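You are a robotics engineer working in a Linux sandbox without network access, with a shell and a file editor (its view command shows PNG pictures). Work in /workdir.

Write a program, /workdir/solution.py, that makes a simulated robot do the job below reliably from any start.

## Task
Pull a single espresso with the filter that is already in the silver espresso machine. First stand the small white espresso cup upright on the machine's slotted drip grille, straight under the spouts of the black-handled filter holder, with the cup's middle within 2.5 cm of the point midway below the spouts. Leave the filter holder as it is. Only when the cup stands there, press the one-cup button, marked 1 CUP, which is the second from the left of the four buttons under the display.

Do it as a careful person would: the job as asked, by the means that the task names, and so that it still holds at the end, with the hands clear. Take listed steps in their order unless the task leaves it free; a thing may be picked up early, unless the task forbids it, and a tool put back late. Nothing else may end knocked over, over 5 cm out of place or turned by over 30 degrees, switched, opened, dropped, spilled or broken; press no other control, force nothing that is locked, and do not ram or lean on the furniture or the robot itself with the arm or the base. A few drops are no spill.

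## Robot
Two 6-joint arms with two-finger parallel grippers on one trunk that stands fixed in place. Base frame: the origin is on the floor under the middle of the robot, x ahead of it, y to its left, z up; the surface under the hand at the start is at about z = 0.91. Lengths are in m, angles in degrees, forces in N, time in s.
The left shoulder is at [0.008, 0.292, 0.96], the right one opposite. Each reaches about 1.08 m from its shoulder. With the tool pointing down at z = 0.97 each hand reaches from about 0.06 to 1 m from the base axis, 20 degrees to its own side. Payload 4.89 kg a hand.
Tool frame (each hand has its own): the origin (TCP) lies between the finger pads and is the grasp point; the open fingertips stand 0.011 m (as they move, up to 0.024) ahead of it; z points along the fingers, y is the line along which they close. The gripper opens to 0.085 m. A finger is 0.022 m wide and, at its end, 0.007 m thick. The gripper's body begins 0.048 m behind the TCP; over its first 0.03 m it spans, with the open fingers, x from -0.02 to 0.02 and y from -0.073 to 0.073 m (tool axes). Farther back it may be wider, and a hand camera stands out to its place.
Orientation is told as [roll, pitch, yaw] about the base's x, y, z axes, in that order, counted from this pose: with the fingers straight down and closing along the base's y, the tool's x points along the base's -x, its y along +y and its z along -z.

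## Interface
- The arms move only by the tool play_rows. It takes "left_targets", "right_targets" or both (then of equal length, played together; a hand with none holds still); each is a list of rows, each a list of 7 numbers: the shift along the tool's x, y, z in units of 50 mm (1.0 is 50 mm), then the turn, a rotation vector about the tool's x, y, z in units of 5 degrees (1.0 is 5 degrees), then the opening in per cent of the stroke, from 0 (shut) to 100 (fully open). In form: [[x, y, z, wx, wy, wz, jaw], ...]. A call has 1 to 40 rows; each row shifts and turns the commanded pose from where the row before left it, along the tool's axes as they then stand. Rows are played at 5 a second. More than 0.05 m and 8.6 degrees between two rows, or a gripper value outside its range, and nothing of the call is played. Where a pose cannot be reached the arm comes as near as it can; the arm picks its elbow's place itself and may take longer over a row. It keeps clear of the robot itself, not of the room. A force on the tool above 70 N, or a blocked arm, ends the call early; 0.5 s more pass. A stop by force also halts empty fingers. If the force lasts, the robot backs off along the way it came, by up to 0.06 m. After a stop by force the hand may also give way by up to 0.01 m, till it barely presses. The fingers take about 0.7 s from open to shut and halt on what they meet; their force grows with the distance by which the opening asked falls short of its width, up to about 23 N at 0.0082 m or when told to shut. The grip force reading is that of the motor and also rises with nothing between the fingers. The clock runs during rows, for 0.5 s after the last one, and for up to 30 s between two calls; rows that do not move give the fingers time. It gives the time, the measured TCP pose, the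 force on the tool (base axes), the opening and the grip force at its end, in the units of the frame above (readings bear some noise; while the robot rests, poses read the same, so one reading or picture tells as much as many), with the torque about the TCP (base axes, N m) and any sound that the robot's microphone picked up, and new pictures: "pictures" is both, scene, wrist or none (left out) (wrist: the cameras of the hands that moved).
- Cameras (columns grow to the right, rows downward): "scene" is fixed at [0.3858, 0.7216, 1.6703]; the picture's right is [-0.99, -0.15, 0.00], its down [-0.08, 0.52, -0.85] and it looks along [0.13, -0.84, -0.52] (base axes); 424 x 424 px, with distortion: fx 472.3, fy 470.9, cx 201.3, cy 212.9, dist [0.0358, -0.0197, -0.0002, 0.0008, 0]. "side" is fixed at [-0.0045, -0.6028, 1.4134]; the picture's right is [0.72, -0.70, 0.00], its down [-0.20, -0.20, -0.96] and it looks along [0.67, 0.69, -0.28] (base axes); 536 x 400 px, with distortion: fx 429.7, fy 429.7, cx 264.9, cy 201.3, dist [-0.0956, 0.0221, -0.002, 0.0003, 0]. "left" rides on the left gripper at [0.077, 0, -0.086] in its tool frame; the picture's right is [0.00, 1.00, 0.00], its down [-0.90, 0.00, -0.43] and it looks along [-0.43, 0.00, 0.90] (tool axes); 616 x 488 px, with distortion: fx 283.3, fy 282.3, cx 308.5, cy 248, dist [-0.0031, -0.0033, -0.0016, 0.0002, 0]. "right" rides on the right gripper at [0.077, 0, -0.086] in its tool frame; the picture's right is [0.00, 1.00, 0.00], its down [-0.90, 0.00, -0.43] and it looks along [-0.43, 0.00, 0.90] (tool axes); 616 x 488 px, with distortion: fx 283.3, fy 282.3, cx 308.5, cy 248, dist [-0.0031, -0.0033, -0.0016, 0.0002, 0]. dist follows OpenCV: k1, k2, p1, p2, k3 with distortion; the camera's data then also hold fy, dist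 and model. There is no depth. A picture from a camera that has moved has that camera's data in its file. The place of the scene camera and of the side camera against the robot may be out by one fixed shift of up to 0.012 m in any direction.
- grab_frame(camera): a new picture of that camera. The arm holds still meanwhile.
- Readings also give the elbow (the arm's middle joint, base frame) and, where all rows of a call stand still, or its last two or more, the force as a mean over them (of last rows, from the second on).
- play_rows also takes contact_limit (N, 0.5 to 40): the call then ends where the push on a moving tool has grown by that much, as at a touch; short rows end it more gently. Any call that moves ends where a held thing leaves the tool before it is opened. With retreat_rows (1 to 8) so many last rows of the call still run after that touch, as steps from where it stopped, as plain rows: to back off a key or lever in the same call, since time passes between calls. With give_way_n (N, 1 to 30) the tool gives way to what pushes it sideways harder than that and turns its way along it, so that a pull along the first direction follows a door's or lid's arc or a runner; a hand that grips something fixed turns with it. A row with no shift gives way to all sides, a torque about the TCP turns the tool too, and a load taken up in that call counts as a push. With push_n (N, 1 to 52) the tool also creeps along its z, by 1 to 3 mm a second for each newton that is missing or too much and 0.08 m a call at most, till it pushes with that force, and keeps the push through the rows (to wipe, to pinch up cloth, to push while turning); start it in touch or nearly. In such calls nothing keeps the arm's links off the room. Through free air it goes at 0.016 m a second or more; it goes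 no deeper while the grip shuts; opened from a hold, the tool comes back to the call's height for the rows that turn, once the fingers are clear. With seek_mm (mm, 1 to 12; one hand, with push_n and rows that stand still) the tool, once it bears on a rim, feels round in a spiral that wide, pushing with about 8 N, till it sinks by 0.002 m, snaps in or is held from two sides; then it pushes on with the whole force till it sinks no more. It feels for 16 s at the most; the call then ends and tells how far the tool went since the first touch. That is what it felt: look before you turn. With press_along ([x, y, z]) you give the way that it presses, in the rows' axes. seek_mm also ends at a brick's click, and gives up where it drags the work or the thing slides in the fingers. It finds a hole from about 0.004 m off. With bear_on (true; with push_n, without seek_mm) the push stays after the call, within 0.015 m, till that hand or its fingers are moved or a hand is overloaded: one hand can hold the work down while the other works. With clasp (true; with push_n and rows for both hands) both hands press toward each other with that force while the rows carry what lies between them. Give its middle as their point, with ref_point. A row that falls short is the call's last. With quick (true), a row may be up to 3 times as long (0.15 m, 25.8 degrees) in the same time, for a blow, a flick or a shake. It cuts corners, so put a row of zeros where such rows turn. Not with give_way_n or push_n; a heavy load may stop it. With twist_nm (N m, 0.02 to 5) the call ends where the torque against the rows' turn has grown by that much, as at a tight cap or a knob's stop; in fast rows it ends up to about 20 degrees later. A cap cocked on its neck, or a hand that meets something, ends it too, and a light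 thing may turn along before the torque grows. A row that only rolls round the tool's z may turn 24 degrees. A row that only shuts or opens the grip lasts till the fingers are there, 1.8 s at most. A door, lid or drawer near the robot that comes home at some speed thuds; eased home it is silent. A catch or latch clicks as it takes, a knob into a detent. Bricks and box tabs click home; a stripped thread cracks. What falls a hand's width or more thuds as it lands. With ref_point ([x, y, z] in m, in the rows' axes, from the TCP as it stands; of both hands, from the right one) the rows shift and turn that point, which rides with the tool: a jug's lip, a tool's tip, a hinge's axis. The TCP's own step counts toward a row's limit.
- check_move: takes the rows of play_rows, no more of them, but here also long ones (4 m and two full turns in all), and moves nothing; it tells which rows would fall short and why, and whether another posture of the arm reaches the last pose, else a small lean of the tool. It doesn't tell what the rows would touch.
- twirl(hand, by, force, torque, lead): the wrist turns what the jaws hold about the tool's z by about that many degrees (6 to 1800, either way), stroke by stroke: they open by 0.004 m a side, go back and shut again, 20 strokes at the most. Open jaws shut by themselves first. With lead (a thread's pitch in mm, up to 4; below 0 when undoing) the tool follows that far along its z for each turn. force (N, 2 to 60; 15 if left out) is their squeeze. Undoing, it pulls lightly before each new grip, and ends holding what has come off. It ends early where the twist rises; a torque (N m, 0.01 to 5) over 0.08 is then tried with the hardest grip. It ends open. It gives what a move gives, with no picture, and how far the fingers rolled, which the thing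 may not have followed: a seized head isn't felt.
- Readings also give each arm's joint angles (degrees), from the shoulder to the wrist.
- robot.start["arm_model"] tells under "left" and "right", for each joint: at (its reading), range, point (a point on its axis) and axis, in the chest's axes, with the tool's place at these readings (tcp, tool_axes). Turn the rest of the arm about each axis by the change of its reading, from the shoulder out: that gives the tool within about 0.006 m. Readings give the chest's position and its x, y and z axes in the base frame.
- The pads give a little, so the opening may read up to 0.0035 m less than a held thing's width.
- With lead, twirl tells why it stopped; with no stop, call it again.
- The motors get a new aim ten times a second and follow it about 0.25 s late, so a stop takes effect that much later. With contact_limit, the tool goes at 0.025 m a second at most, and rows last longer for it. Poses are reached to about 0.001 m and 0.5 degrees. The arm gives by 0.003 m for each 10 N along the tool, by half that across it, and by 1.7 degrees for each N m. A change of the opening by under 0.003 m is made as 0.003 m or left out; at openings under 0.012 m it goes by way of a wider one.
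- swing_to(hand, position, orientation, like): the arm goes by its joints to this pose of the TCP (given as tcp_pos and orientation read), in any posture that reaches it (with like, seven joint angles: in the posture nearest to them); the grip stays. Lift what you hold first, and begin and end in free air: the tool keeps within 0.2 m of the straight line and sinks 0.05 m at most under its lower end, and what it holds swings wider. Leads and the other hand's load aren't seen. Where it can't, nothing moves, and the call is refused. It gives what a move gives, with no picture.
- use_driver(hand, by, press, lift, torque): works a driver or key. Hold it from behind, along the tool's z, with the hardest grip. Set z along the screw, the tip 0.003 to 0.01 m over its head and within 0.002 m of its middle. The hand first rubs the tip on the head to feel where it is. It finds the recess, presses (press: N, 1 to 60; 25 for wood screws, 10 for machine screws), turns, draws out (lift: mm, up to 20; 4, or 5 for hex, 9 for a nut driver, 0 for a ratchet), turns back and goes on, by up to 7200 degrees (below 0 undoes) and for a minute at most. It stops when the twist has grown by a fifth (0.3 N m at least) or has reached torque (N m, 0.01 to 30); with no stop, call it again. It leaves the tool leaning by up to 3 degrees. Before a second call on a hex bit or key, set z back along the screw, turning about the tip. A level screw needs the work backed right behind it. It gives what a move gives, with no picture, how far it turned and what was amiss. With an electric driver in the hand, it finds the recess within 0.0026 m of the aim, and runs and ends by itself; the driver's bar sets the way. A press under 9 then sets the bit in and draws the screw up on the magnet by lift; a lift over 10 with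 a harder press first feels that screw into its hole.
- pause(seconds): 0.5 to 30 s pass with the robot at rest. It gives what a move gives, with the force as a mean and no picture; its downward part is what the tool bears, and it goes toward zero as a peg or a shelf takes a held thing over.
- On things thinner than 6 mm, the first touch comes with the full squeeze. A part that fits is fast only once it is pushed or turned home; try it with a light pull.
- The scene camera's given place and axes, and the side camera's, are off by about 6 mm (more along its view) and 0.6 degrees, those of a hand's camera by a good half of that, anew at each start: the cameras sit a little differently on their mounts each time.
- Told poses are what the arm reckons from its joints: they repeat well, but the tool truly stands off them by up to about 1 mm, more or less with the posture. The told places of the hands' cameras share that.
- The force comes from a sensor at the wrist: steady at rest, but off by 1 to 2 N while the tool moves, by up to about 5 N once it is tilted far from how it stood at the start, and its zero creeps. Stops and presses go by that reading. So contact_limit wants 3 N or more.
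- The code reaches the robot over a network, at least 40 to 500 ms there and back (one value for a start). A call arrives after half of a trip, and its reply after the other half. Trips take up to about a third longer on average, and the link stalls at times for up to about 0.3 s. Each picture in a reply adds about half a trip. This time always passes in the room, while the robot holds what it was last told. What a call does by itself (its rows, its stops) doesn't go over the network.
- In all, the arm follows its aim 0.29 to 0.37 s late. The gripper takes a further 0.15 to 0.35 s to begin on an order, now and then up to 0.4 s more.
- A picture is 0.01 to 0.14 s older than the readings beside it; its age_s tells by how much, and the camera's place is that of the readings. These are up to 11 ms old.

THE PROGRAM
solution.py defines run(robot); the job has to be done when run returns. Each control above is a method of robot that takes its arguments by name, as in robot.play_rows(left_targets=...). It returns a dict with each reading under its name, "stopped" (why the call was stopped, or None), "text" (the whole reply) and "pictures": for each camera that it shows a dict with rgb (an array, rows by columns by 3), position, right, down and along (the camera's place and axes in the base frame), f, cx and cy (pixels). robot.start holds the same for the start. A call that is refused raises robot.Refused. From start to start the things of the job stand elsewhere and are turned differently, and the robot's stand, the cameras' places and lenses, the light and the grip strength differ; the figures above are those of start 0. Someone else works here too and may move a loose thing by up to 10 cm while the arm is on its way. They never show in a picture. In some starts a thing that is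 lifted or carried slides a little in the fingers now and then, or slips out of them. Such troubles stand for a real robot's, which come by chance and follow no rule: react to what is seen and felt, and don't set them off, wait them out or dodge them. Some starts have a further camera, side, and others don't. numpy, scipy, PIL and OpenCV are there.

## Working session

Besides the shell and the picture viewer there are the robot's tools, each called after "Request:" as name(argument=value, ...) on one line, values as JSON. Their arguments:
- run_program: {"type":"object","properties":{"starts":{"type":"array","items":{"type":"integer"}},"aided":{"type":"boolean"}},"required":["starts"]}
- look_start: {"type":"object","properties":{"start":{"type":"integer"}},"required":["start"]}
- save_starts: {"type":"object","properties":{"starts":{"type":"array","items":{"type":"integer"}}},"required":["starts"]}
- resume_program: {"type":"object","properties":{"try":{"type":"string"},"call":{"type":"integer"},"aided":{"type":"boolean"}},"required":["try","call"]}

Start 0 reads:
time: 0.0
left_tcp_pos: [0.3563, 0.1542, 1.3369]
left_orientation: [0.1, 0.2, 0.0]
left_wrist_force: [0.0, 0.0, 0.0]
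left_ft_torque: [0.0, 0.0, 0.0]
left_width: 0.0852
left_grip_force: 0.1
left_joint angles: [22.2, -8.4, 0.0, 67.9, 59.3, 90.0, 22.2]
left_elbow: [-0.0001, 0.4371, 1.3799]
right_tcp_pos: [0.3751, -0.099, 1.312]
right_orientation: [0.1, -0.1, 0.0]
right_wrist_force: [0.0, 0.0, 0.0]
right_ft_torque: [0.0, 0.0, 0.0]
right_width: 0.0852
right_grip_force: 0.2
right_joint angles: [28.2, -3.3, 0.0, 67.6, 64.5, 90.0, 28.2]
right_elbow: [0.035, -0.4251, 1.384]
chest position: [0.0, 0.0, 0.96]
chest axes: [[1.0, -0.0002, 0.0], [0.0002, 1.0, 0.0], [0.0, 0.0, 1.0]]
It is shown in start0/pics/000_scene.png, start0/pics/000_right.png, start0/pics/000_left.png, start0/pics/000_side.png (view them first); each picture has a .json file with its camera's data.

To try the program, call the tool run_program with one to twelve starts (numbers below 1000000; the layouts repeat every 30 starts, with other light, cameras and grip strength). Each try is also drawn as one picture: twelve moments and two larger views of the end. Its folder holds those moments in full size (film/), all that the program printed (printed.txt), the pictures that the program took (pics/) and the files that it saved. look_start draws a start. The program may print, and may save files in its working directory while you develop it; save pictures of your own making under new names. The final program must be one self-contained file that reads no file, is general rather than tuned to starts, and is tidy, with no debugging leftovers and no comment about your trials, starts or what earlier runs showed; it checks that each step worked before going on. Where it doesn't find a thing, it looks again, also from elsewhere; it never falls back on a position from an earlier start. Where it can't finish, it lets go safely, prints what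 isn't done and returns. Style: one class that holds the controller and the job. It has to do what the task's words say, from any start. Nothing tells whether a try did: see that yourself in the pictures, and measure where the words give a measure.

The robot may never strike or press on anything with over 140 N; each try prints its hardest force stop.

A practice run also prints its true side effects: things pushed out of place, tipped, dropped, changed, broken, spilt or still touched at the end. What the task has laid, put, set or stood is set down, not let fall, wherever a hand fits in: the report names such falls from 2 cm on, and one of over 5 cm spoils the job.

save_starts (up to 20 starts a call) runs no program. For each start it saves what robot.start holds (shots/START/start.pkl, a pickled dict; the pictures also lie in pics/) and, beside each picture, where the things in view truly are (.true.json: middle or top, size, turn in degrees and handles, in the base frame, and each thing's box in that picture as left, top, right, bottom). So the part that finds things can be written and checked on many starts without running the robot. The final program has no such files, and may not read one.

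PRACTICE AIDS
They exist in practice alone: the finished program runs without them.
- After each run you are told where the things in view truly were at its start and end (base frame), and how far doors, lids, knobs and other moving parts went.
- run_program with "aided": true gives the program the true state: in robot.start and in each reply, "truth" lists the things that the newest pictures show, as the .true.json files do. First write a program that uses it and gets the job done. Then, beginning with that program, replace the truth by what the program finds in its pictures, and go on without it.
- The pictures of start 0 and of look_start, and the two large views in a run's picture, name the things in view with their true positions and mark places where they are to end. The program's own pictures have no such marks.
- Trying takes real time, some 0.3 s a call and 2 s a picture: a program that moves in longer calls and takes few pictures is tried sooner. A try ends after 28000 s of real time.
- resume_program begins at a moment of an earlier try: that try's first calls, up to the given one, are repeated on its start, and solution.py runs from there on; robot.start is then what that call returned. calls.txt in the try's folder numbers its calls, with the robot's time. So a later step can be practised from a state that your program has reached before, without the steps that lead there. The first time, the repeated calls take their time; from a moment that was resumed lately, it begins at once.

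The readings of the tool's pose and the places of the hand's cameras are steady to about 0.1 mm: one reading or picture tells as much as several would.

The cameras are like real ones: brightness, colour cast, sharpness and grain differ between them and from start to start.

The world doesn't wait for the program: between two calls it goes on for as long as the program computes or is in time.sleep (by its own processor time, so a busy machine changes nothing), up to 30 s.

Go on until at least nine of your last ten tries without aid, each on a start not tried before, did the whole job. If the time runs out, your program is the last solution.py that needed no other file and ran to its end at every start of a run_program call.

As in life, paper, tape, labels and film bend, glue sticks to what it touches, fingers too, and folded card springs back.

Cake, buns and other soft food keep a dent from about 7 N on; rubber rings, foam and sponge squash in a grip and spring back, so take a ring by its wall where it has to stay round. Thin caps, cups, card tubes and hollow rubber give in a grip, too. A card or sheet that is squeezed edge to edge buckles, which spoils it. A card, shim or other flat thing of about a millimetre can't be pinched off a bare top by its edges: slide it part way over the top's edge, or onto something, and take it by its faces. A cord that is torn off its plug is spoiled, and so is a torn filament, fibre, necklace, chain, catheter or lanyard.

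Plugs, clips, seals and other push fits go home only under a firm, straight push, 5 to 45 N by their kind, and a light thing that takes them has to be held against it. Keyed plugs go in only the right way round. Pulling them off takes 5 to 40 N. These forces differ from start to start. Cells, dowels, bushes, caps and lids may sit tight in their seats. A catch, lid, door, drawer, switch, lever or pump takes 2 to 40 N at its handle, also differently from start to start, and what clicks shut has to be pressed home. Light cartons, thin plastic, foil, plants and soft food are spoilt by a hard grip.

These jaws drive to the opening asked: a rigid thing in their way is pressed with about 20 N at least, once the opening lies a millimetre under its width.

```bash
cd /workdir; ls -laR . | head -50; for f in start0/pics/*.json; do echo $f; cat $f; echo; done; nproc; python3 -c "import cv2, scipy, numpy; print(cv2.__version__, scipy.__version__, numpy.__version__)"; pip list 2>/dev/null
```

```text
.:
total 16
drwxr-xr-x  4 agent agent 4096 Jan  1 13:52 .
drwxr-xr-x 22 root  root  4096 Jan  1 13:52 ..
drwxr-xr-x  2 agent agent 4096 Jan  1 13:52 pics
drwxr-xr-x  3 agent agent 4096 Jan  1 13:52 start0

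./pics:
total 8
drwxr-xr-x 2 agent agent 4096 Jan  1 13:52 .
drwxr-xr-x 4 agent agent 4096 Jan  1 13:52 ..

./start0:
total 12
drwxr-xr-x 3 agent agent 4096 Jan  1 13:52 .
drwxr-xr-x 4 agent agent 4096 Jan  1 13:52 ..
drwxr-xr-x 2 agent agent 4096 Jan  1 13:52 pics

./start0/pics:
total 1524
drwxr-xr-x 2 agent agent   4096 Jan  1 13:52 .
drwxr-xr-x 3 agent agent   4096 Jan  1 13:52 ..
-rw-r--r-- 1 agent agent    275 Jan  1  1970 000_left.json
-rw-r--r-- 1 agent agent 427459 Jan  1  1970 000_left.png
-rw-r--r-- 1 agent agent    276 Jan  1  1970 000_right.json
-rw-r--r-- 1 agent agent 441206 Jan  1  1970 000_right.png
-rw-r--r-- 1 agent agent    276 Jan  1  1970 000_scene.json
-rw-r--r-- 1 agent agent 334272 Jan  1  1970 000_scene.png
-rw-r--r-- 1 agent agent    278 Jan  1  1970 000_side.json
-rw-r--r-- 1 agent agent 325883 Jan  1  1970 000_side.png
start0/pics/000_left.json
{"position": [0.2791, 0.1535, 1.4224], "right": [0.0007, 1.0, 0.0023], "down": [0.9039, -0.0016, 0.4276], "along": [0.4276, 0.0018, -0.9039], "f": 283.3, "cx": 308.5, "cy": 248.0, "fy": 282.3, "dist": [-0.0031, -0.0033, -0.0016, 0.0002, 0], "model": "radial", "age_s": 0.044}
start0/pics/000_right.json
{"position": [0.2985, -0.0977, 1.3976], "right": [0.0011, 1.0, 0.0032], "down": [0.9021, -0.0023, 0.4315], "along": [0.4315, 0.0024, -0.9021], "f": 283.3, "cx": 308.5, "cy": 248.0, "fy": 282.3, "dist": [-0.0031, -0.0033, -0.0016, 0.0002, 0], "model": "radial", "age_s": 0.023}
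start0/pics/000_scene.json
{"position": [0.3858, 0.7216, 1.6703], "right": [-0.989, -0.1482, 0.0], "down": [-0.0778, 0.519, -0.8512], "along": [0.1261, -0.8418, -0.5248], "f": 472.3, "cx": 201.3, "cy": 212.9, "fy": 470.9, "dist": [0.0358, -0.0197, -0.0002, 0.0008, 0], "model": "radial", "age_s": 0.051}
start0/pics/000_side.json
{"position": [-0.0045, -0.6028, 1.4134], "right": [0.7181, -0.6959, 0.0], "down": [-0.1978, -0.2041, -0.9588], "along": [0.6672, 0.6885, -0.2842], "f": 429.7, "cx": 264.9, "cy": 201.3, "fy": 429.7, "dist": [-0.0956, 0.0221, -0.002, 0.0003, 0], "model": "radial", "age_s": 0.047}
2
4.12.0 1.16.1 2.3.5
```

View /workdir/start0/pics/000_scene.png

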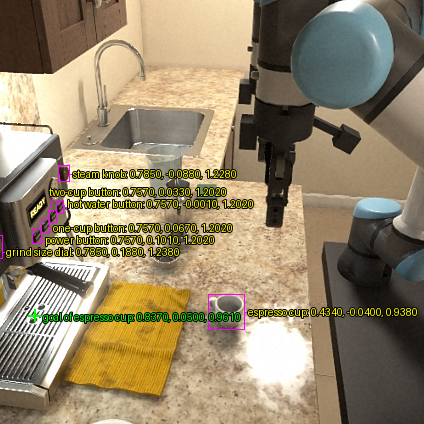

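View /workdir/start0/pics/000_right.png

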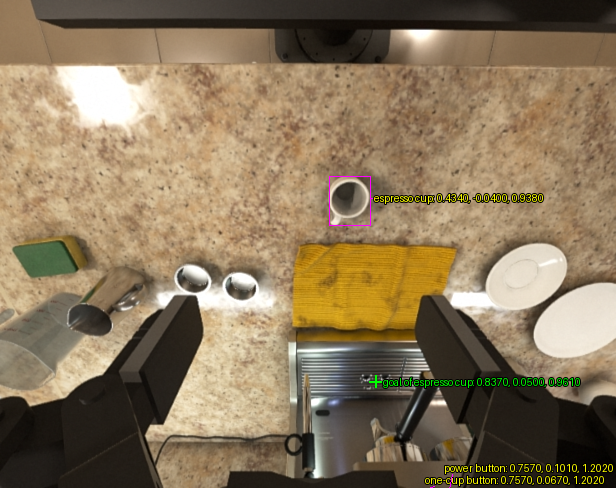

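View /workdir/start0/pics/000_left.png

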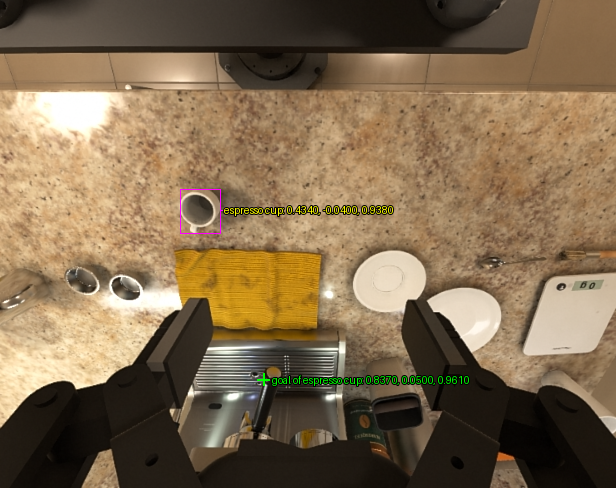

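View /workdir/start0/pics/000_side.png

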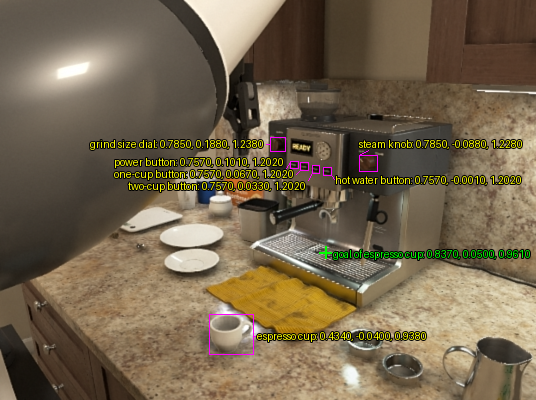

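Request:
save_starts(starts=[0,1,2,3,4,5,6,7,8,9,10,11,12,13,14,15,16,17,18,19])

```text
shots/0: start.pkl, pics/000_scene.true.json, pics/000_right.true.json, pics/000_left.true.json, pics/000_side.true.json
shots/1: start.pkl, pics/000_scene.true.json, pics/000_right.true.json, pics/000_left.true.json, pics/000_side.true.json
shots/2: start.pkl, pics/000_scene.true.json, pics/000_right.true.json, pics/000_left.true.json, pics/000_side.true.json
shots/3: start.pkl, pics/000_scene.true.json, pics/000_right.true.json, pics/000_left.true.json, pics/000_side.true.json
shots/4: start.pkl, pics/000_scene.true.json, pics/000_right.true.json, pics/000_left.true.json, pics/000_side.true.json
shots/5: start.pkl, pics/000_scene.true.json, pics/000_right.true.json, pics/000_left.true.json, pics/000_side.true.json
shots/6: start.pkl, pics/000_scene.true.json, pics/000_right.true.json, pics/000_left.true.json, pics/000_side.true.json
shots/7: start.pkl, pics/000_scene.true.json, pics/000_right.true.json, pics/000_left.true.json, pics/000_side.true.json
shots/8: start.pkl, pics/000_scene.true.json, pics/000_right.true.json, pics/000_left.true.json, pics/000_side.true.json
shots/9: start.pkl, pics/000_scene.true.json, pics/000_right.true.json, pics/000_left.true.json, pics/000_side.true.json
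shots/10: start.pkl, pics/000_scene.true.json, pics/000_right.true.json, pics/000_left.true.json, pics/000_side.true.json
shots/11: start.pkl, pics/000_scene.true.json, pics/000_right.true.json, pics/000_left.true.json, pics/000_side.true.json
shots/12: start.pkl, pics/000_scene.true.json, pics/000_right.true.json, pics/000_left.true.json, pics/000_side.true.json
shots/13: start.pkl, pics/000_scene.true.json, pics/000_right.true.json, pics/000_left.true.json, pics/000_side.true.json
shots/14: start.pkl, pics/000_scene.true.json, pics/000_right.true.json, pics/000_left.true.json, pics/000_side.true.json
shots/15: start.pkl, pics/000_scene.true.json, pics/000_right.true.json, pics/000_left.true.json, pics/000_side.true.json
shots/16: start.pkl, pics/000_scene.true.json, pics/000_right.true.json, pics/000_left.true.json, pics/000_side.true.json
shots/17: start.pkl, pics/000_scene.true.json, pics/000_right.true.json, pics/000_left.true.json, pics/000_side.true.json
shots/18: start.pkl, pics/000_scene.true.json, pics/000_right.true.json, pics/000_left.true.json, pics/000_side.true.json
shots/19: start.pkl, pics/000_scene.true.json, pics/000_right.true.json, pics/000_left.true.json, pics/000_side.true.json
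```

```bash
cd /workdir; ls -R shots/0 shots/1; cat shots/0/pics/*.true.json; python3 -c "
import pickle
d=pickle.load(open('shots/0/start.pkl','rb'))
for k,v in d.items():
    if k=='pictures':
        for c,p in v.items(): print(c,{a:(b if a!='rgb' else b.shape) for a,b in p.items()})
    else: print(k,repr(v))
"
```

```text
shots/0:
pics
start.pkl

shots/0/pics:
000_left.json
000_left.png
000_left.true.json
000_right.json
000_right.png
000_right.true.json
000_scene.json
000_scene.png
000_scene.true.json
000_side.json
000_side.png
000_side.true.json

shots/1:
pics
start.pkl

shots/1/pics:
000_left.json
000_left.png
000_left.true.json
000_right.json
000_right.png
000_right.true.json
000_scene.json
000_scene.png
000_scene.true.json
000_side.json
000_side.png
000_side.true.json
{"time_s": 0.0, "things": [{"name": "espresso cup", "centre": [0.434, -0.04, 0.938], "size": [0.084, 0.06, 0.056], "yaw": -24.0, "tilt": 0, "foot_top_z": [0.91, 0.966], "handles": [[0.469, -0.055, 0.947]], "box": [180, 189, 220, 233]}, {"name": "brewing spot", "top": [0.837, 0.05, 0.961], "size": [0.072, 0.08], "yaw": -90.0}, {"name": "one-cup button", "centre": [0.757, 0.067, 1.202], "handles": [[0.754, 0.067, 1.202]], "moves": "slides", "axis": [1.0, 0.0, 0.0], "now": -0.0, "shut_open": [0.0, 0.002]}, {"name": "hot water button", "centre": [0.757, -0.001, 1.202], "handles": [[0.754, -0.001, 1.202]], "moves": "slides", "axis": [1.0, 0.0, 0.0], "now": -0.0, "shut_open": [0.0, 0.002]}, {"name": "two-cup button", "centre": [0.757, 0.033, 1.202], "handles": [[0.754, 0.033, 1.202]], "moves": "slides", "axis": [1.0, 0.0, 0.0], "now": -0.0, "shut_open": [0.0, 0.002]}, {"name": "steam knob", "centre": [0.785, -0.088, 1.228], "handles": [[0.782, -0.088, 1.228]], "moves": "turns", "axis": [1.0, 0.0, 0.0],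 "pivot": [0.796, -0.088, 1.228], "now": 0.0, "shut_open": [0.0, 90.0]}, {"name": "power button", "centre": [0.757, 0.101, 1.202], "handles": [[0.754, 0.101, 1.202]], "moves": "slides", "axis": [1.0, 0.0, 0.0], "now": -0.0, "shut_open": [0.0, 0.002]}, {"name": "grind size dial", "centre": [0.785, 0.188, 1.238], "handles": [[0.782, 0.188, 1.238]], "moves": "turns", "axis": [1.0, 0.0, 0.0], "pivot": [0.796, 0.188, 1.238], "now": 60.0, "shut_open": [0.0, 120.0]}]}{"time_s": 0.0, "things": [{"name": "espresso cup", "centre": [0.434, -0.04, 0.938], "size": [0.084, 0.06, 0.056], "yaw": -24.0, "tilt": 0, "foot_top_z": [0.91, 0.966], "handles": [[0.469, -0.055, 0.947]], "box": [329, 176, 370, 225]}, {"name": "brewing spot", "top": [0.837, 0.05, 0.961], "size": [0.072, 0.08], "yaw": -90.0}, {"name": "one-cup button", "centre": [0.757, 0.067, 1.202], "handles": [[0.754, 0.067, 1.202]], "moves": "slides", "axis": [1.0, 0.0, 0.0], "now": -0.0, "shut_open": [0.0, 0.002], "box": [425, 489, 444, 499]}, {"name": "hot water button", "centre": [0.757, -0.001, 1.202], "handles": [[0.754, -0.001, 1.202]], "moves": "slides", "axis": [1.0, 0.0, 0.0], "now": -0.0, "shut_open": [0.0, 0.002]}, {"name": "two-cup button", "centre": [0.757, 0.033, 1.202], "handles": [[0.754, 0.033, 1.202]], "moves": "slides", "axis": [1.0, 0.0, 0.0], "now": -0.0, "shut_open": [0.0, 0.002]}, {"name": "steam knob", "centre": [0.785, -0.088, 1.228], "handles": [[0.782, -0.088, 1.228]], "moves": "turns", "axis": [1.0, 0.0, 0.0], "pivot": [0.796, -0.088, 1.228], "now": 0.0, "shut_open": [0.0, 90.0]}, {"name": "power button", "centre": [0.757, 0.101, 1.202], "handles": [[0.754, 0.101, 1.202]], "moves": "slides", "axis": [1.0, 0.0, 0.0], "now": -0.0, "shut_open": [0.0, 0.002], "box": [449, 489, 456, 498]}, {"name": "grind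 size dial", "centre": [0.785, 0.188, 1.238], "handles": [[0.782, 0.188, 1.238]], "moves": "turns", "axis": [1.0, 0.0, 0.0], "pivot": [0.796, 0.188, 1.238], "now": 60.0, "shut_open": [0.0, 120.0]}]}{"time_s": 0.0, "things": [{"name": "espresso cup", "centre": [0.434, -0.04, 0.938], "size": [0.084, 0.06, 0.056], "yaw": -24.0, "tilt": 0, "foot_top_z": [0.91, 0.966], "handles": [[0.469, -0.055, 0.947]], "box": [208, 294, 244, 329]}, {"name": "brewing spot", "top": [0.837, 0.05, 0.961], "size": [0.072, 0.08], "yaw": -90.0}, {"name": "one-cup button", "centre": [0.757, 0.067, 1.202], "handles": [[0.754, 0.067, 1.202]], "moves": "slides", "axis": [1.0, 0.0, 0.0], "now": -0.0, "shut_open": [0.0, 0.002], "box": [41, 219, 49, 232]}, {"name": "hot water button", "centre": [0.757, -0.001, 1.202], "handles": [[0.754, -0.001, 1.202]], "moves": "slides", "axis": [1.0, 0.0, 0.0], "now": -0.0, "shut_open": [0.0, 0.002], "box": [56, 200, 63, 213]}, {"name": "two-cup button", "centre": [0.757, 0.033, 1.202], "handles": [[0.754, 0.033, 1.202]], "moves": "slides", "axis": [1.0, 0.0, 0.0], "now": -0.0, "shut_open": [0.0, 0.002], "box": [49, 210, 56, 222]}, {"name": "steam knob", "centre": [0.785, -0.088, 1.228], "handles": [[0.782, -0.088, 1.228]], "moves": "turns", "axis": [1.0, 0.0, 0.0], "pivot": [0.796, -0.088, 1.228], "now": 0.0, "shut_open": [0.0, 90.0], "box": [58, 165, 69, 181]}, {"name": "power button", "centre": [0.757, 0.101, 1.202], "handles": [[0.754, 0.101, 1.202]], "moves": "slides", "axis": [1.0, 0.0, 0.0], "now": -0.0, "shut_open": [0.0, 0.002], "box": [32, 229, 41, 243]}, {"name": "grind size dial", "centre": [0.785, 0.188, 1.238], "handles": [[0.782, 0.188, 1.238]], "moves": "turns", "axis": [1.0, 0.0, 0.0], "pivot": [0.796, 0.188, 1.238], "now": 60.0, "shut_open": [0.0, 120.0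], "box": [-23, 235, 2, 258]}]}{"time_s": 0.0, "things": [{"name": "espresso cup", "centre": [0.434, -0.04, 0.938], "size": [0.084, 0.06, 0.056], "yaw": -24.0, "tilt": 0, "foot_top_z": [0.91, 0.966], "handles": [[0.469, -0.055, 0.947]], "box": [209, 314, 253, 354]}, {"name": "brewing spot", "top": [0.837, 0.05, 0.961], "size": [0.072, 0.08], "yaw": -90.0}, {"name": "one-cup button", "centre": [0.757, 0.067, 1.202], "handles": [[0.754, 0.067, 1.202]], "moves": "slides", "axis": [1.0, 0.0, 0.0], "now": -0.0, "shut_open": [0.0, 0.002], "box": [300, 162, 308, 170]}, {"name": "hot water button", "centre": [0.757, -0.001, 1.202], "handles": [[0.754, -0.001, 1.202]], "moves": "slides", "axis": [1.0, 0.0, 0.0], "now": -0.0, "shut_open": [0.0, 0.002], "box": [323, 167, 331, 175]}, {"name": "two-cup button", "centre": [0.757, 0.033, 1.202], "handles": [[0.754, 0.033, 1.202]], "moves": "slides", "axis": [1.0, 0.0, 0.0], "now": -0.0, "shut_open": [0.0, 0.002], "box": [312, 165, 319, 173]}, {"name": "steam knob", "centre": [0.785, -0.088, 1.228], "handles": [[0.782, -0.088, 1.228]], "moves": "turns", "axis": [1.0, 0.0, 0.0], "pivot": [0.796, -0.088, 1.228], "now": 0.0, "shut_open": [0.0, 90.0], "box": [359, 155, 377, 171]}, {"name": "power button", "centre": [0.757, 0.101, 1.202], "handles": [[0.754, 0.101, 1.202]], "moves": "slides", "axis": [1.0, 0.0, 0.0], "now": -0.0, "shut_open": [0.0, 0.002], "box": [290, 161, 298, 168]}, {"name": "grind size dial", "centre": [0.785, 0.188, 1.238], "handles": [[0.782, 0.188, 1.238]], "moves": "turns", "axis": [1.0, 0.0, 0.0], "pivot": [0.796, 0.188, 1.238], "now": 60.0, "shut_open": [0.0, 120.0], "box": [270, 137, 285, 151]}]}stopped None
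text 'time: 0.0\nleft_tcp_pos: [0.3563, 0.1542, 1.3369]\nleft_orientation: [0.1, 0.2, 0.0]\nleft_wrist_force: [0.0, 0.0, 0.0]\nleft_ft_torque: [0.0, 0.0, 0.0]\nleft_width: 0.0852\nleft_grip_force: 0.1\nleft_joint angles: [22.2, -8.4, 0.0, 67.9, 59.3, 90.0, 22.2]\nleft_elbow: [-0.0001, 0.4371, 1.3799]\nright_tcp_pos: [0.3751, -0.099, 1.312]\nright_orientation: [0.1, -0.1, 0.0]\nright_wrist_force: [0.0, 0.0, 0.0]\nright_ft_torque: [0.0, 0.0, 0.0]\nright_width: 0.0852\nright_grip_force: 0.2\nright_joint angles: [28.2, -3.3, 0.0, 67.6, 64.5, 90.0, 28.2]\nright_elbow: [0.035, -0.4251, 1.384]\nchest position: [0.0, 0.0, 0.96]\nchest axes: [[1.0, -0.0002, 0.0], [0.0002, 1.0, 0.0], [0.0, 0.0, 1.0]]'
time 0.0
left_tcp_pos [0.3563, 0.1542, 1.3369]
left_orientation [0.1, 0.2, 0.0]
left_wrist_force [0.0, 0.0, 0.0]
left_ft_torque [0.0, 0.0, 0.0]
left_width 0.0852
left_grip_force 0.1
left_joint angles [22.2, -8.4, 0.0, 67.9, 59.3, 90.0, 22.2]
left_elbow [-0.0001, 0.4371, 1.3799]
right_tcp_pos [0.3751, -0.099, 1.312]
right_orientation [0.1, -0.1, 0.0]
right_wrist_force [0.0, 0.0, 0.0]
right_ft_torque [0.0, 0.0, 0.0]
right_width 0.0852
right_grip_force 0.2
right_joint angles [28.2, -3.3, 0.0, 67.6, 64.5, 90.0, 28.2]
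right_elbow [0.035, -0.4251, 1.384]
chest position [0.0, 0.0, 0.96]
chest axes [[1.0, -0.0002, 0.0], [0.0002, 1.0, 0.0], [0.0, 0.0, 1.0]]
scene {'position': array([0.3858, 0.7216, 1.6703]), 'right': array([-0.989 , -0.1482,  0.    ]), 'down': array([-0.0778,  0.519 , -0.8512]), 'along': array([ 0.1261, -0.8418, -0.5248]), 'f': 472.3, 'cx': 201.3, 'cy': 212.9, 'fy': 470.9, 'dist': array([ 0.0358, -0.0197, -0.0002,  0.0008,  0.    ]), 'model': 'radial', 'age_s': 0.051, 'rgb': (424, 424, 3)}
right {'position': array([ 0.2985, -0.0977,  1.3976]), 'right': array([0.0011, 1.    , 0.0032]), 'down': array([ 0.9021, -0.0023,  0.4315]), 'along': array([ 0.4315,  0.0024, -0.9021]), 'f': 283.3, 'cx': 308.5, 'cy': 248.0, 'fy': 282.3, 'dist': array([-0.0031, -0.0033, -0.0016,  0.0002,  0.    ]), 'model': 'radial', 'age_s': 0.023, 'rgb': (488, 616, 3)}
left {'position': array([0.2791, 0.1535, 1.4224]), 'right': array([7.0e-04, 1.0e+00, 2.3e-03]), 'down': array([ 0.9039, -0.0016,  0.4276]), 'along': array([ 0.4276,  0.0018, -0.9039]), 'f': 283.3, 'cx': 308.5, 'cy': 248.0, 'fy': 282.3, 'dist': array([-0.0031, -0.0033, -0.0016,  0.0002,  0.    ]), 'model': 'radial', 'age_s': 0.044, 'rgb': (488, 616, 3)}
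side {'position': array([-0.0045, -0.6028,  1.4134]), 'right': array([ 0.7181, -0.6959,  0.    ]), 'down': array([-0.1978, -0.2041, -0.9588]), 'along': array([ 0.6672,  0.6885, -0.2842]), 'f': 429.7, 'cx': 264.9, 'cy': 201.3, 'fy': 429.7, 'dist': array([-0.0956,  0.0221, -0.002 ,  0.0003,  0.    ]), 'model': 'radial', 'age_s': 0.047, 'rgb': (400, 536, 3)}
arm_model {'left': {'at': [22.21, -8.45, 0.0, 67.95, 59.33, 89.99, 22.22], 'range': [[-170.0, 170.0], [-95.0, 112.0], [0.0, 0.0], [2.0, 164.0], [-66.0, 273.0], [-170.0, 170.0], [-175.0, 175.0]], 'point': [[0.06, 0.42, 0.0], [0.0078, 0.2922, 0.0], [0.0078, 0.2922, 0.0], [-0.0004, 0.4371, 0.4204], [0.3123, 0.3094, 0.6193], [0.2642, 0.1919, 0.6193], [0.3565, 0.1541, 0.519]], 'axis': [[0.0, 0.0, -1.0], [0.3781, 0.9258, 0.0], [0.0, 0.0, 0.0], [0.3781, 0.9258, 0.0], [-0.3781, -0.9258, 0.0], [0.9258, -0.3781, -0.003], [0.0029, -0.0009, 1.0]], 'slides': [False, False, False, False, False, False, False], 'tcp': [0.3561, 0.1543, 0.377], 'tool_axes': [[-1.0, 0.0, 0.0029], [0.0, 1.0, 0.0009], [-0.0029, 0.0009, -1.0]]}, 'right': {'at': [28.18, -3.28, 0.0, 67.64, 64.49, 89.95, 28.19], 'range': [[-170.0, 170.0], [-95.0, 112.0], [0.0, 0.0], [2.0, 164.0], [-66.0, 273.0], [-170.0, 170.0], [-175.0, 175.0]], 'point': [[0.06, -0.42, 0.0], [-0.0052, -0.2984, 0.0], [-0.0052, -0.2984, 0.0], [0.0353, -0.4253, 0.4243], [0.3468, -0.2584, 0.5939], [0.2869, -0.1465, 0.5939], [0.3751, -0.0991, 0.4941]], 'axis': [[0.0, 0.0, 1.0], [-0.4722, 0.8815, 0.0], [0.0, 0.0, 0.0], [-0.4722, 0.8815, 0.0], [0.4722, -0.8815, 0.0], [-0.8815, -0.4722, -0.0021], [0.0014, 0.0018, -1.0]], 'slides': [False, False, False, False, False, False, False], 'tcp': [0.3754, -0.0988, 0.3521], 'tool_axes': [[-1.0, 0.0002, -0.0014], [0.0002, 1.0, 0.0018], [0.0014, 0.0018, -1.0]]}}
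```

Request:
save_starts(starts=[20,21,22,23,24,25,26,27,28,29])

```text
shots/20: start.pkl, pics/000_scene.true.json, pics/000_right.true.json, pics/000_left.true.json, pics/000_side.true.json
shots/21: start.pkl, pics/000_scene.true.json, pics/000_right.true.json, pics/000_left.true.json, pics/000_side.true.json
shots/22: start.pkl, pics/000_scene.true.json, pics/000_right.true.json, pics/000_left.true.json, pics/000_side.true.json
shots/23: start.pkl, pics/000_scene.true.json, pics/000_right.true.json, pics/000_left.true.json, pics/000_side.true.json
shots/24: start.pkl, pics/000_scene.true.json, pics/000_right.true.json, pics/000_left.true.json, pics/000_side.true.json
shots/25: start.pkl, pics/000_scene.true.json, pics/000_right.true.json, pics/000_left.true.json, pics/000_side.true.json
shots/26: start.pkl, pics/000_scene.true.json, pics/000_right.true.json, pics/000_left.true.json, pics/000_side.true.json
shots/27: start.pkl, pics/000_scene.true.json, pics/000_right.true.json, pics/000_left.true.json, pics/000_side.true.json
shots/28: start.pkl, pics/000_scene.true.json, pics/000_right.true.json, pics/000_left.true.json, pics/000_side.true.json
shots/29: start.pkl, pics/000_scene.true.json, pics/000_right.true.json, pics/000_left.true.json, pics/000_side.true.json
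```

```bash
cd /workdir; mkdir -p dev; cat > dev/summ.py <<'E'
import pickle, json, numpy as np, glob
for s in range(30):
    d=pickle.load(open(f'shots/{s}/start.pkl','rb'))
    t={x['name']:x for x in json.load(open(f'shots/{s}/pics/000_scene.true.json'))['things']}
    c=t['espresso cup']; b=t['brewing spot']; o=t['one-cup button']
    print(s,'cup',c['centre'],c['size'],c['yaw'],c['foot_top_z'],'spot',b['top'],b['yaw'],'btn',o['centre'],o['axis'],'L',d['left_tcp_pos'],'R',d['right_tcp_pos'],d['chest position'],list(d['pictures']), len(t))
E
python3 dev/summ.py
cat > dev/mont.py <<'E'
import sys, cv2, numpy as np
cam=sys.argv[1]; ss=[int(a) for a in sys.argv[3:]]
ims=[]
for s in ss:
    im=cv2.imread(f'shots/{s}/pics/000_{cam}.png')
    im=cv2.resize(im,(480,380)); cv2.putText(im,str(s),(5,25),0,0.9,(0,0,255),2); ims.append(im)
while len(ims)%4: ims.append(np.zeros_like(ims[0]))
cv2.imwrite(sys.argv[2],np.vstack([np.hstack(ims[i:i+4]) for i in range(0,len(ims),4)]))
E
python3 dev/mont.py side dev/m_side.png 0 1 2 3 4 5 6 7 8 9 10 11; python3 dev/mont.py right dev/m_right.png 0 1 2 3 4 5 6 7 8 9 10 11;python3 dev/mont.py scene dev/m_scene.png 0 1 2 3 4 5 6 7 8 9 10 11
```

```text
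0 cup [0.434, -0.04, 0.938] [0.084, 0.06, 0.056] -24.0 [0.91, 0.966] spot [0.837, 0.05, 0.961] -90.0 btn [0.757, 0.067, 1.202] [1.0, 0.0, 0.0] L [0.3563, 0.1542, 1.3369] R [0.3751, -0.099, 1.312] [0.0, 0.0, 0.96] ['scene', 'right', 'left', 'side'] 8
1 cup [0.293, -0.106, 0.938] [0.084, 0.06, 0.056] -127.0 [0.91, 0.966] spot [0.837, 0.1, 0.961] -90.0 btn [0.757, 0.117, 1.202] [1.0, 0.0, 0.0] L [0.3331, 0.1974, 1.3596] R [0.3672, -0.1254, 1.3119] [0.0002, -0.0, 0.9601] ['scene', 'right', 'left', 'side'] 5
2 cup [0.327, -0.206, 0.938] [0.084, 0.06, 0.056] -112.0 [0.91, 0.966] spot [0.837, 0.0, 0.961] -90.0 btn [0.757, 0.017, 1.202] [1.0, 0.0, 0.0] L [0.3676, 0.1243, 1.3436] R [0.3485, -0.1706, 1.3119] [-0.0, 0.0, 0.9598] ['scene', 'right', 'left', 'side'] 8
3 cup [0.392, -0.089, 0.938] [0.084, 0.06, 0.056] 172.0 [0.91, 0.966] spot [0.837, 0.0, 0.961] -90.0 btn [0.757, 0.017, 1.202] [1.0, 0.0, 0.0] L [0.3662, 0.1292, 1.3118] R [0.3515, -0.164, 1.3118] [0.0001, -0.0001, 0.9601] ['scene', 'right', 'left', 'side'] 9
4 cup [0.5, -0.062, 0.938] [0.084, 0.06, 0.056] 70.0 [0.91, 0.966] spot [0.887, 0.1, 0.961] -90.0 btn [0.807, 0.117, 1.202] [1.0, 0.0, 0.0] L [0.357, 0.1501, 1.3122] R [0.3585, -0.148, 1.3122] [-0.0, 0.0001, 0.9601] ['scene', 'right', 'left', 'side'] 3
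5 cup [0.428, -0.094, 0.938] [0.084, 0.06, 0.056] 50.0 [0.91, 0.966] spot [0.837, 0.1, 0.961] -90.0 btn [0.757, 0.117, 1.202] [1.0, 0.0, 0.0] L [0.3532, 0.161, 1.3121] R [0.3701, -0.117, 1.3115] [0.0001, -0.0001, 0.9603] ['scene', 'right', 'left', 'side'] 8
6 cup [0.365, -0.207, 0.938] [0.084, 0.06, 0.056] -115.0 [0.91, 0.966] spot [0.837, 0.0, 0.961] -90.0 btn [0.757, 0.017, 1.202] [1.0, 0.0, 0.0] L [0.3709, 0.1144, 1.3337] R [0.3484, -0.1705, 1.312] [0.0001, 0.0001, 0.9601] ['scene', 'right', 'left', 'side'] 8
7 cup [0.389, -0.049, 0.938] [0.084, 0.06, 0.056] -58.0 [0.91, 0.966] spot [0.887, 0.05, 0.961] -90.0 btn [0.807, 0.067, 1.202] [1.0, 0.0, 0.0] L [0.3478, 0.172, 1.3673] R [0.3718, -0.112, 1.3118] [0.0, 0.0, 0.9599] ['scene', 'right', 'left', 'side'] 3
8 cup [0.43, -0.029, 0.938] [0.084, 0.06, 0.056] 141.0 [0.91, 0.966] spot [0.837, 0.1, 0.961] -90.0 btn [0.757, 0.117, 1.202] [1.0, 0.0, 0.0] L [0.3263, 0.2105, 1.3118] R [0.3752, -0.0992, 1.3117] [0.0001, 0.0001, 0.9601] ['scene', 'right', 'left', 'side'] 7
9 cup [0.368, -0.122, 0.938] [0.084, 0.06, 0.056] 139.0 [0.91, 0.966] spot [0.787, 0.05, 0.961] -90.0 btn [0.707, 0.067, 1.202] [1.0, 0.0, 0.0] L [0.3416, 0.1828, 1.3355] R [0.3674, -0.1243, 1.368] [-0.0001, 0.0, 0.9601] ['scene', 'right', 'left', 'side'] 9
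10 cup [0.318, -0.083, 0.938] [0.084, 0.06, 0.056] 123.0 [0.91, 0.966] spot [0.837, 0.05, 0.961] -90.0 btn [0.757, 0.067, 1.202] [1.0, 0.0, 0.0] L [0.3642, 0.1334, 1.312] R [0.3706, -0.1148, 1.3557] [0.0002, -0.0001, 0.96] ['scene', 'right', 'left', 'side'] 8
11 cup [0.447, -0.149, 0.938] [0.084, 0.06, 0.056] 97.0 [0.91, 0.966] spot [0.887, 0.05, 0.961] -90.0 btn [0.807, 0.067, 1.202] [1.0, 0.0, 0.0] L [0.3573, 0.1514, 1.3119] R [0.3581, -0.1511, 1.3585] [-0.0001, 0.0, 0.96] ['scene', 'right', 'left', 'side'] 3
12 cup [0.472, -0.04, 0.938] [0.084, 0.06, 0.056] 17.0 [0.91, 0.966] spot [0.887, 0.05, 0.961] -90.0 btn [0.807, 0.067, 1.202] [1.0, 0.0, 0.0] L [0.3562, 0.1543, 1.3119] R [0.3701, -0.1152, 1.3119] [0.0001, 0.0002, 0.96] ['scene', 'right', 'left', 'side'] 3
13 cup [0.473, -0.12, 0.938] [0.084, 0.06, 0.056] -178.0 [0.91, 0.966] spot [0.837, 0.0, 0.961] -90.0 btn [0.757, 0.017, 1.202] [1.0, 0.0, 0.0] L [0.3612, 0.1416, 1.3127] R [0.3637, -0.1342, 1.3121] [0.0001, -0.0001, 0.9599] ['scene', 'right', 'left', 'side'] 8
14 cup [0.292, -0.074, 0.938] [0.084, 0.06, 0.056] 98.0 [0.91, 0.966] spot [0.837, 0.05, 0.961] -90.0 btn [0.757, 0.067, 1.202] [1.0, 0.0, 0.0] L [0.3343, 0.1969, 1.3505] R [0.3686, -0.1205, 1.3112] [0.0002, 0.0, 0.9601] ['scene', 'right', 'left', 'side'] 6
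15 cup [0.507, -0.142, 0.938] [0.084, 0.06, 0.056] -4.0 [0.91, 0.966] spot [0.887, 0.0, 0.961] -90.0 btn [0.807, 0.017, 1.202] [1.0, 0.0, 0.0] L [0.3703, 0.1139, 1.312] R [0.3351, -0.1961, 1.3541] [0.0001, 0.0001, 0.9601] ['scene', 'right', 'left', 'side'] 3
16 cup [0.466, -0.05, 0.938] [0.084, 0.06, 0.056] 154.0 [0.91, 0.966] spot [0.887, 0.1, 0.961] -90.0 btn [0.807, 0.117, 1.202] [1.0, 0.0, 0.0] L [0.3495, 0.1692, 1.3435] R [0.3695, -0.1154, 1.3423] [0.0, 0.0, 0.9602] ['scene', 'right', 'left', 'side'] 3
17 cup [0.509, -0.073, 0.938] [0.084, 0.06, 0.056] -166.0 [0.91, 0.966] spot [0.887, 0.05, 0.961] -90.0 btn [0.807, 0.067, 1.202] [1.0, 0.0, 0.0] L [0.3661, 0.129, 1.3124] R [0.3718, -0.1125, 1.3119] [0.0001, -0.0, 0.9599] ['scene', 'right', 'left', 'side'] 3
18 cup [0.441, -0.092, 0.938] [0.084, 0.06, 0.056] -172.0 [0.91, 0.966] spot [0.887, 0.05, 0.961] -90.0 btn [0.807, 0.067, 1.202] [1.0, 0.0, 0.0] L [0.3602, 0.1454, 1.3745] R [0.3576, -0.1511, 1.3451] [-0.0, 0.0001, 0.96] ['scene', 'right', 'left', 'side'] 3
19 cup [0.339, -0.091, 0.938] [0.084, 0.06, 0.056] -99.0 [0.91, 0.966] spot [0.837, 0.05, 0.961] -90.0 btn [0.757, 0.067, 1.202] [1.0, 0.0, 0.0] L [0.3454, 0.177, 1.312] R [0.3563, -0.1546, 1.3121] [0.0001, -0.0001, 0.96] ['scene', 'right', 'left', 'side'] 8
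20 cup [0.384, -0.062, 0.938] [0.084, 0.06, 0.056] 65.0 [0.91, 0.966] spot [0.887, 0.05, 0.961] -90.0 btn [0.807, 0.067, 1.202] [1.0, 0.0, 0.0] L [0.3592, 0.1467, 1.3115] R [0.3644, -0.1333, 1.3483] [0.0001, -0.0, 0.96] ['scene', 'right', 'left', 'side'] 3
21 cup [0.463, 0.005, 0.938] [0.084, 0.06, 0.056] -177.0 [0.91, 0.966] spot [0.887, 0.1, 0.961] -90.0 btn [0.807, 0.117, 1.202] [1.0, 0.0, 0.0] L [0.3445, 0.1809, 1.3747] R [0.3618, -0.1401, 1.312] [0.0001, -0.0001, 0.9601] ['scene', 'right', 'left', 'side'] 3
22 cup [0.229, -0.077, 0.938] [0.084, 0.06, 0.056] 97.0 [0.91, 0.966] spot [0.787, 0.05, 0.961] -90.0 btn [0.707, 0.067, 1.202] [1.0, 0.0, 0.0] L [0.3585, 0.1489, 1.3657] R [0.3501, -0.1661, 1.3627] [0.0, 0.0001, 0.96] ['scene', 'right', 'left', 'side'] 9
23 cup [0.456, 0.036, 0.938] [0.084, 0.06, 0.056] 112.0 [0.91, 0.966] spot [0.837, 0.1, 0.961] -90.0 btn [0.757, 0.117, 1.202] [1.0, 0.0, 0.0] L [0.3335, 0.1983, 1.312] R [0.3685, -0.1223, 1.3122] [0.0001, 0.0002, 0.9601] ['scene', 'right', 'left', 'side'] 6
24 cup [0.305, -0.143, 0.938] [0.084, 0.06, 0.056] -21.0 [0.91, 0.966] spot [0.837, 0.0, 0.961] -90.0 btn [0.757, 0.017, 1.202] [1.0, 0.0, 0.0] L [0.3724, 0.1095, 1.3119] R [0.3549, -0.1577, 1.3112] [-0.0002, 0.0001, 0.96] ['scene', 'right', 'left', 'side'] 9
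25 cup [0.247, -0.026, 0.938] [0.084, 0.06, 0.056] -172.0 [0.91, 0.966] spot [0.787, 0.05, 0.961] -90.0 btn [0.707, 0.067, 1.202] [1.0, 0.0, 0.0] L [0.3454, 0.1754, 1.312] R [0.361, -0.1423, 1.312] [0.0003, -0.0001, 0.96] ['scene', 'right', 'left', 'side'] 10
26 cup [0.415, -0.133, 0.938] [0.084, 0.06, 0.056] -82.0 [0.91, 0.966] spot [0.787, 0.0, 0.961] -90.0 btn [0.707, 0.017, 1.202] [1.0, 0.0, 0.0] L [0.3698, 0.1152, 1.3117] R [0.3635, -0.1362, 1.342] [-0.0002, -0.0001, 0.9598] ['scene', 'right', 'left', 'side'] 10
27 cup [0.273, -0.131, 0.938] [0.084, 0.06, 0.056] -173.0 [0.91, 0.966] spot [0.787, 0.0, 0.961] -90.0 btn [0.707, 0.017, 1.202] [1.0, 0.0, 0.0] L [0.3696, 0.1192, 1.3492] R [0.3527, -0.1617, 1.312] [-0.0001, -0.0001, 0.9601] ['scene', 'right', 'left', 'side'] 9
28 cup [0.333, -0.005, 0.938] [0.084, 0.06, 0.056] 119.0 [0.91, 0.966] spot [0.887, 0.1, 0.961] -90.0 btn [0.807, 0.117, 1.202] [1.0, 0.0, 0.0] L [0.3438, 0.18, 1.3755] R [0.3771, -0.091, 1.3122] [-0.0001, -0.0002, 0.9601] ['scene', 'right', 'left', 'side'] 3
29 cup [0.405, -0.125, 0.938] [0.084, 0.06, 0.056] 57.0 [0.91, 0.966] spot [0.887, 0.05, 0.961] -90.0 btn [0.807, 0.067, 1.202] [1.0, 0.0, 0.0] L [0.3672, 0.1258, 1.3614] R [0.3615, -0.1408, 1.3116] [0.0, 0.0, 0.9599] ['scene', 'right', 'left', 'side'] 3
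```

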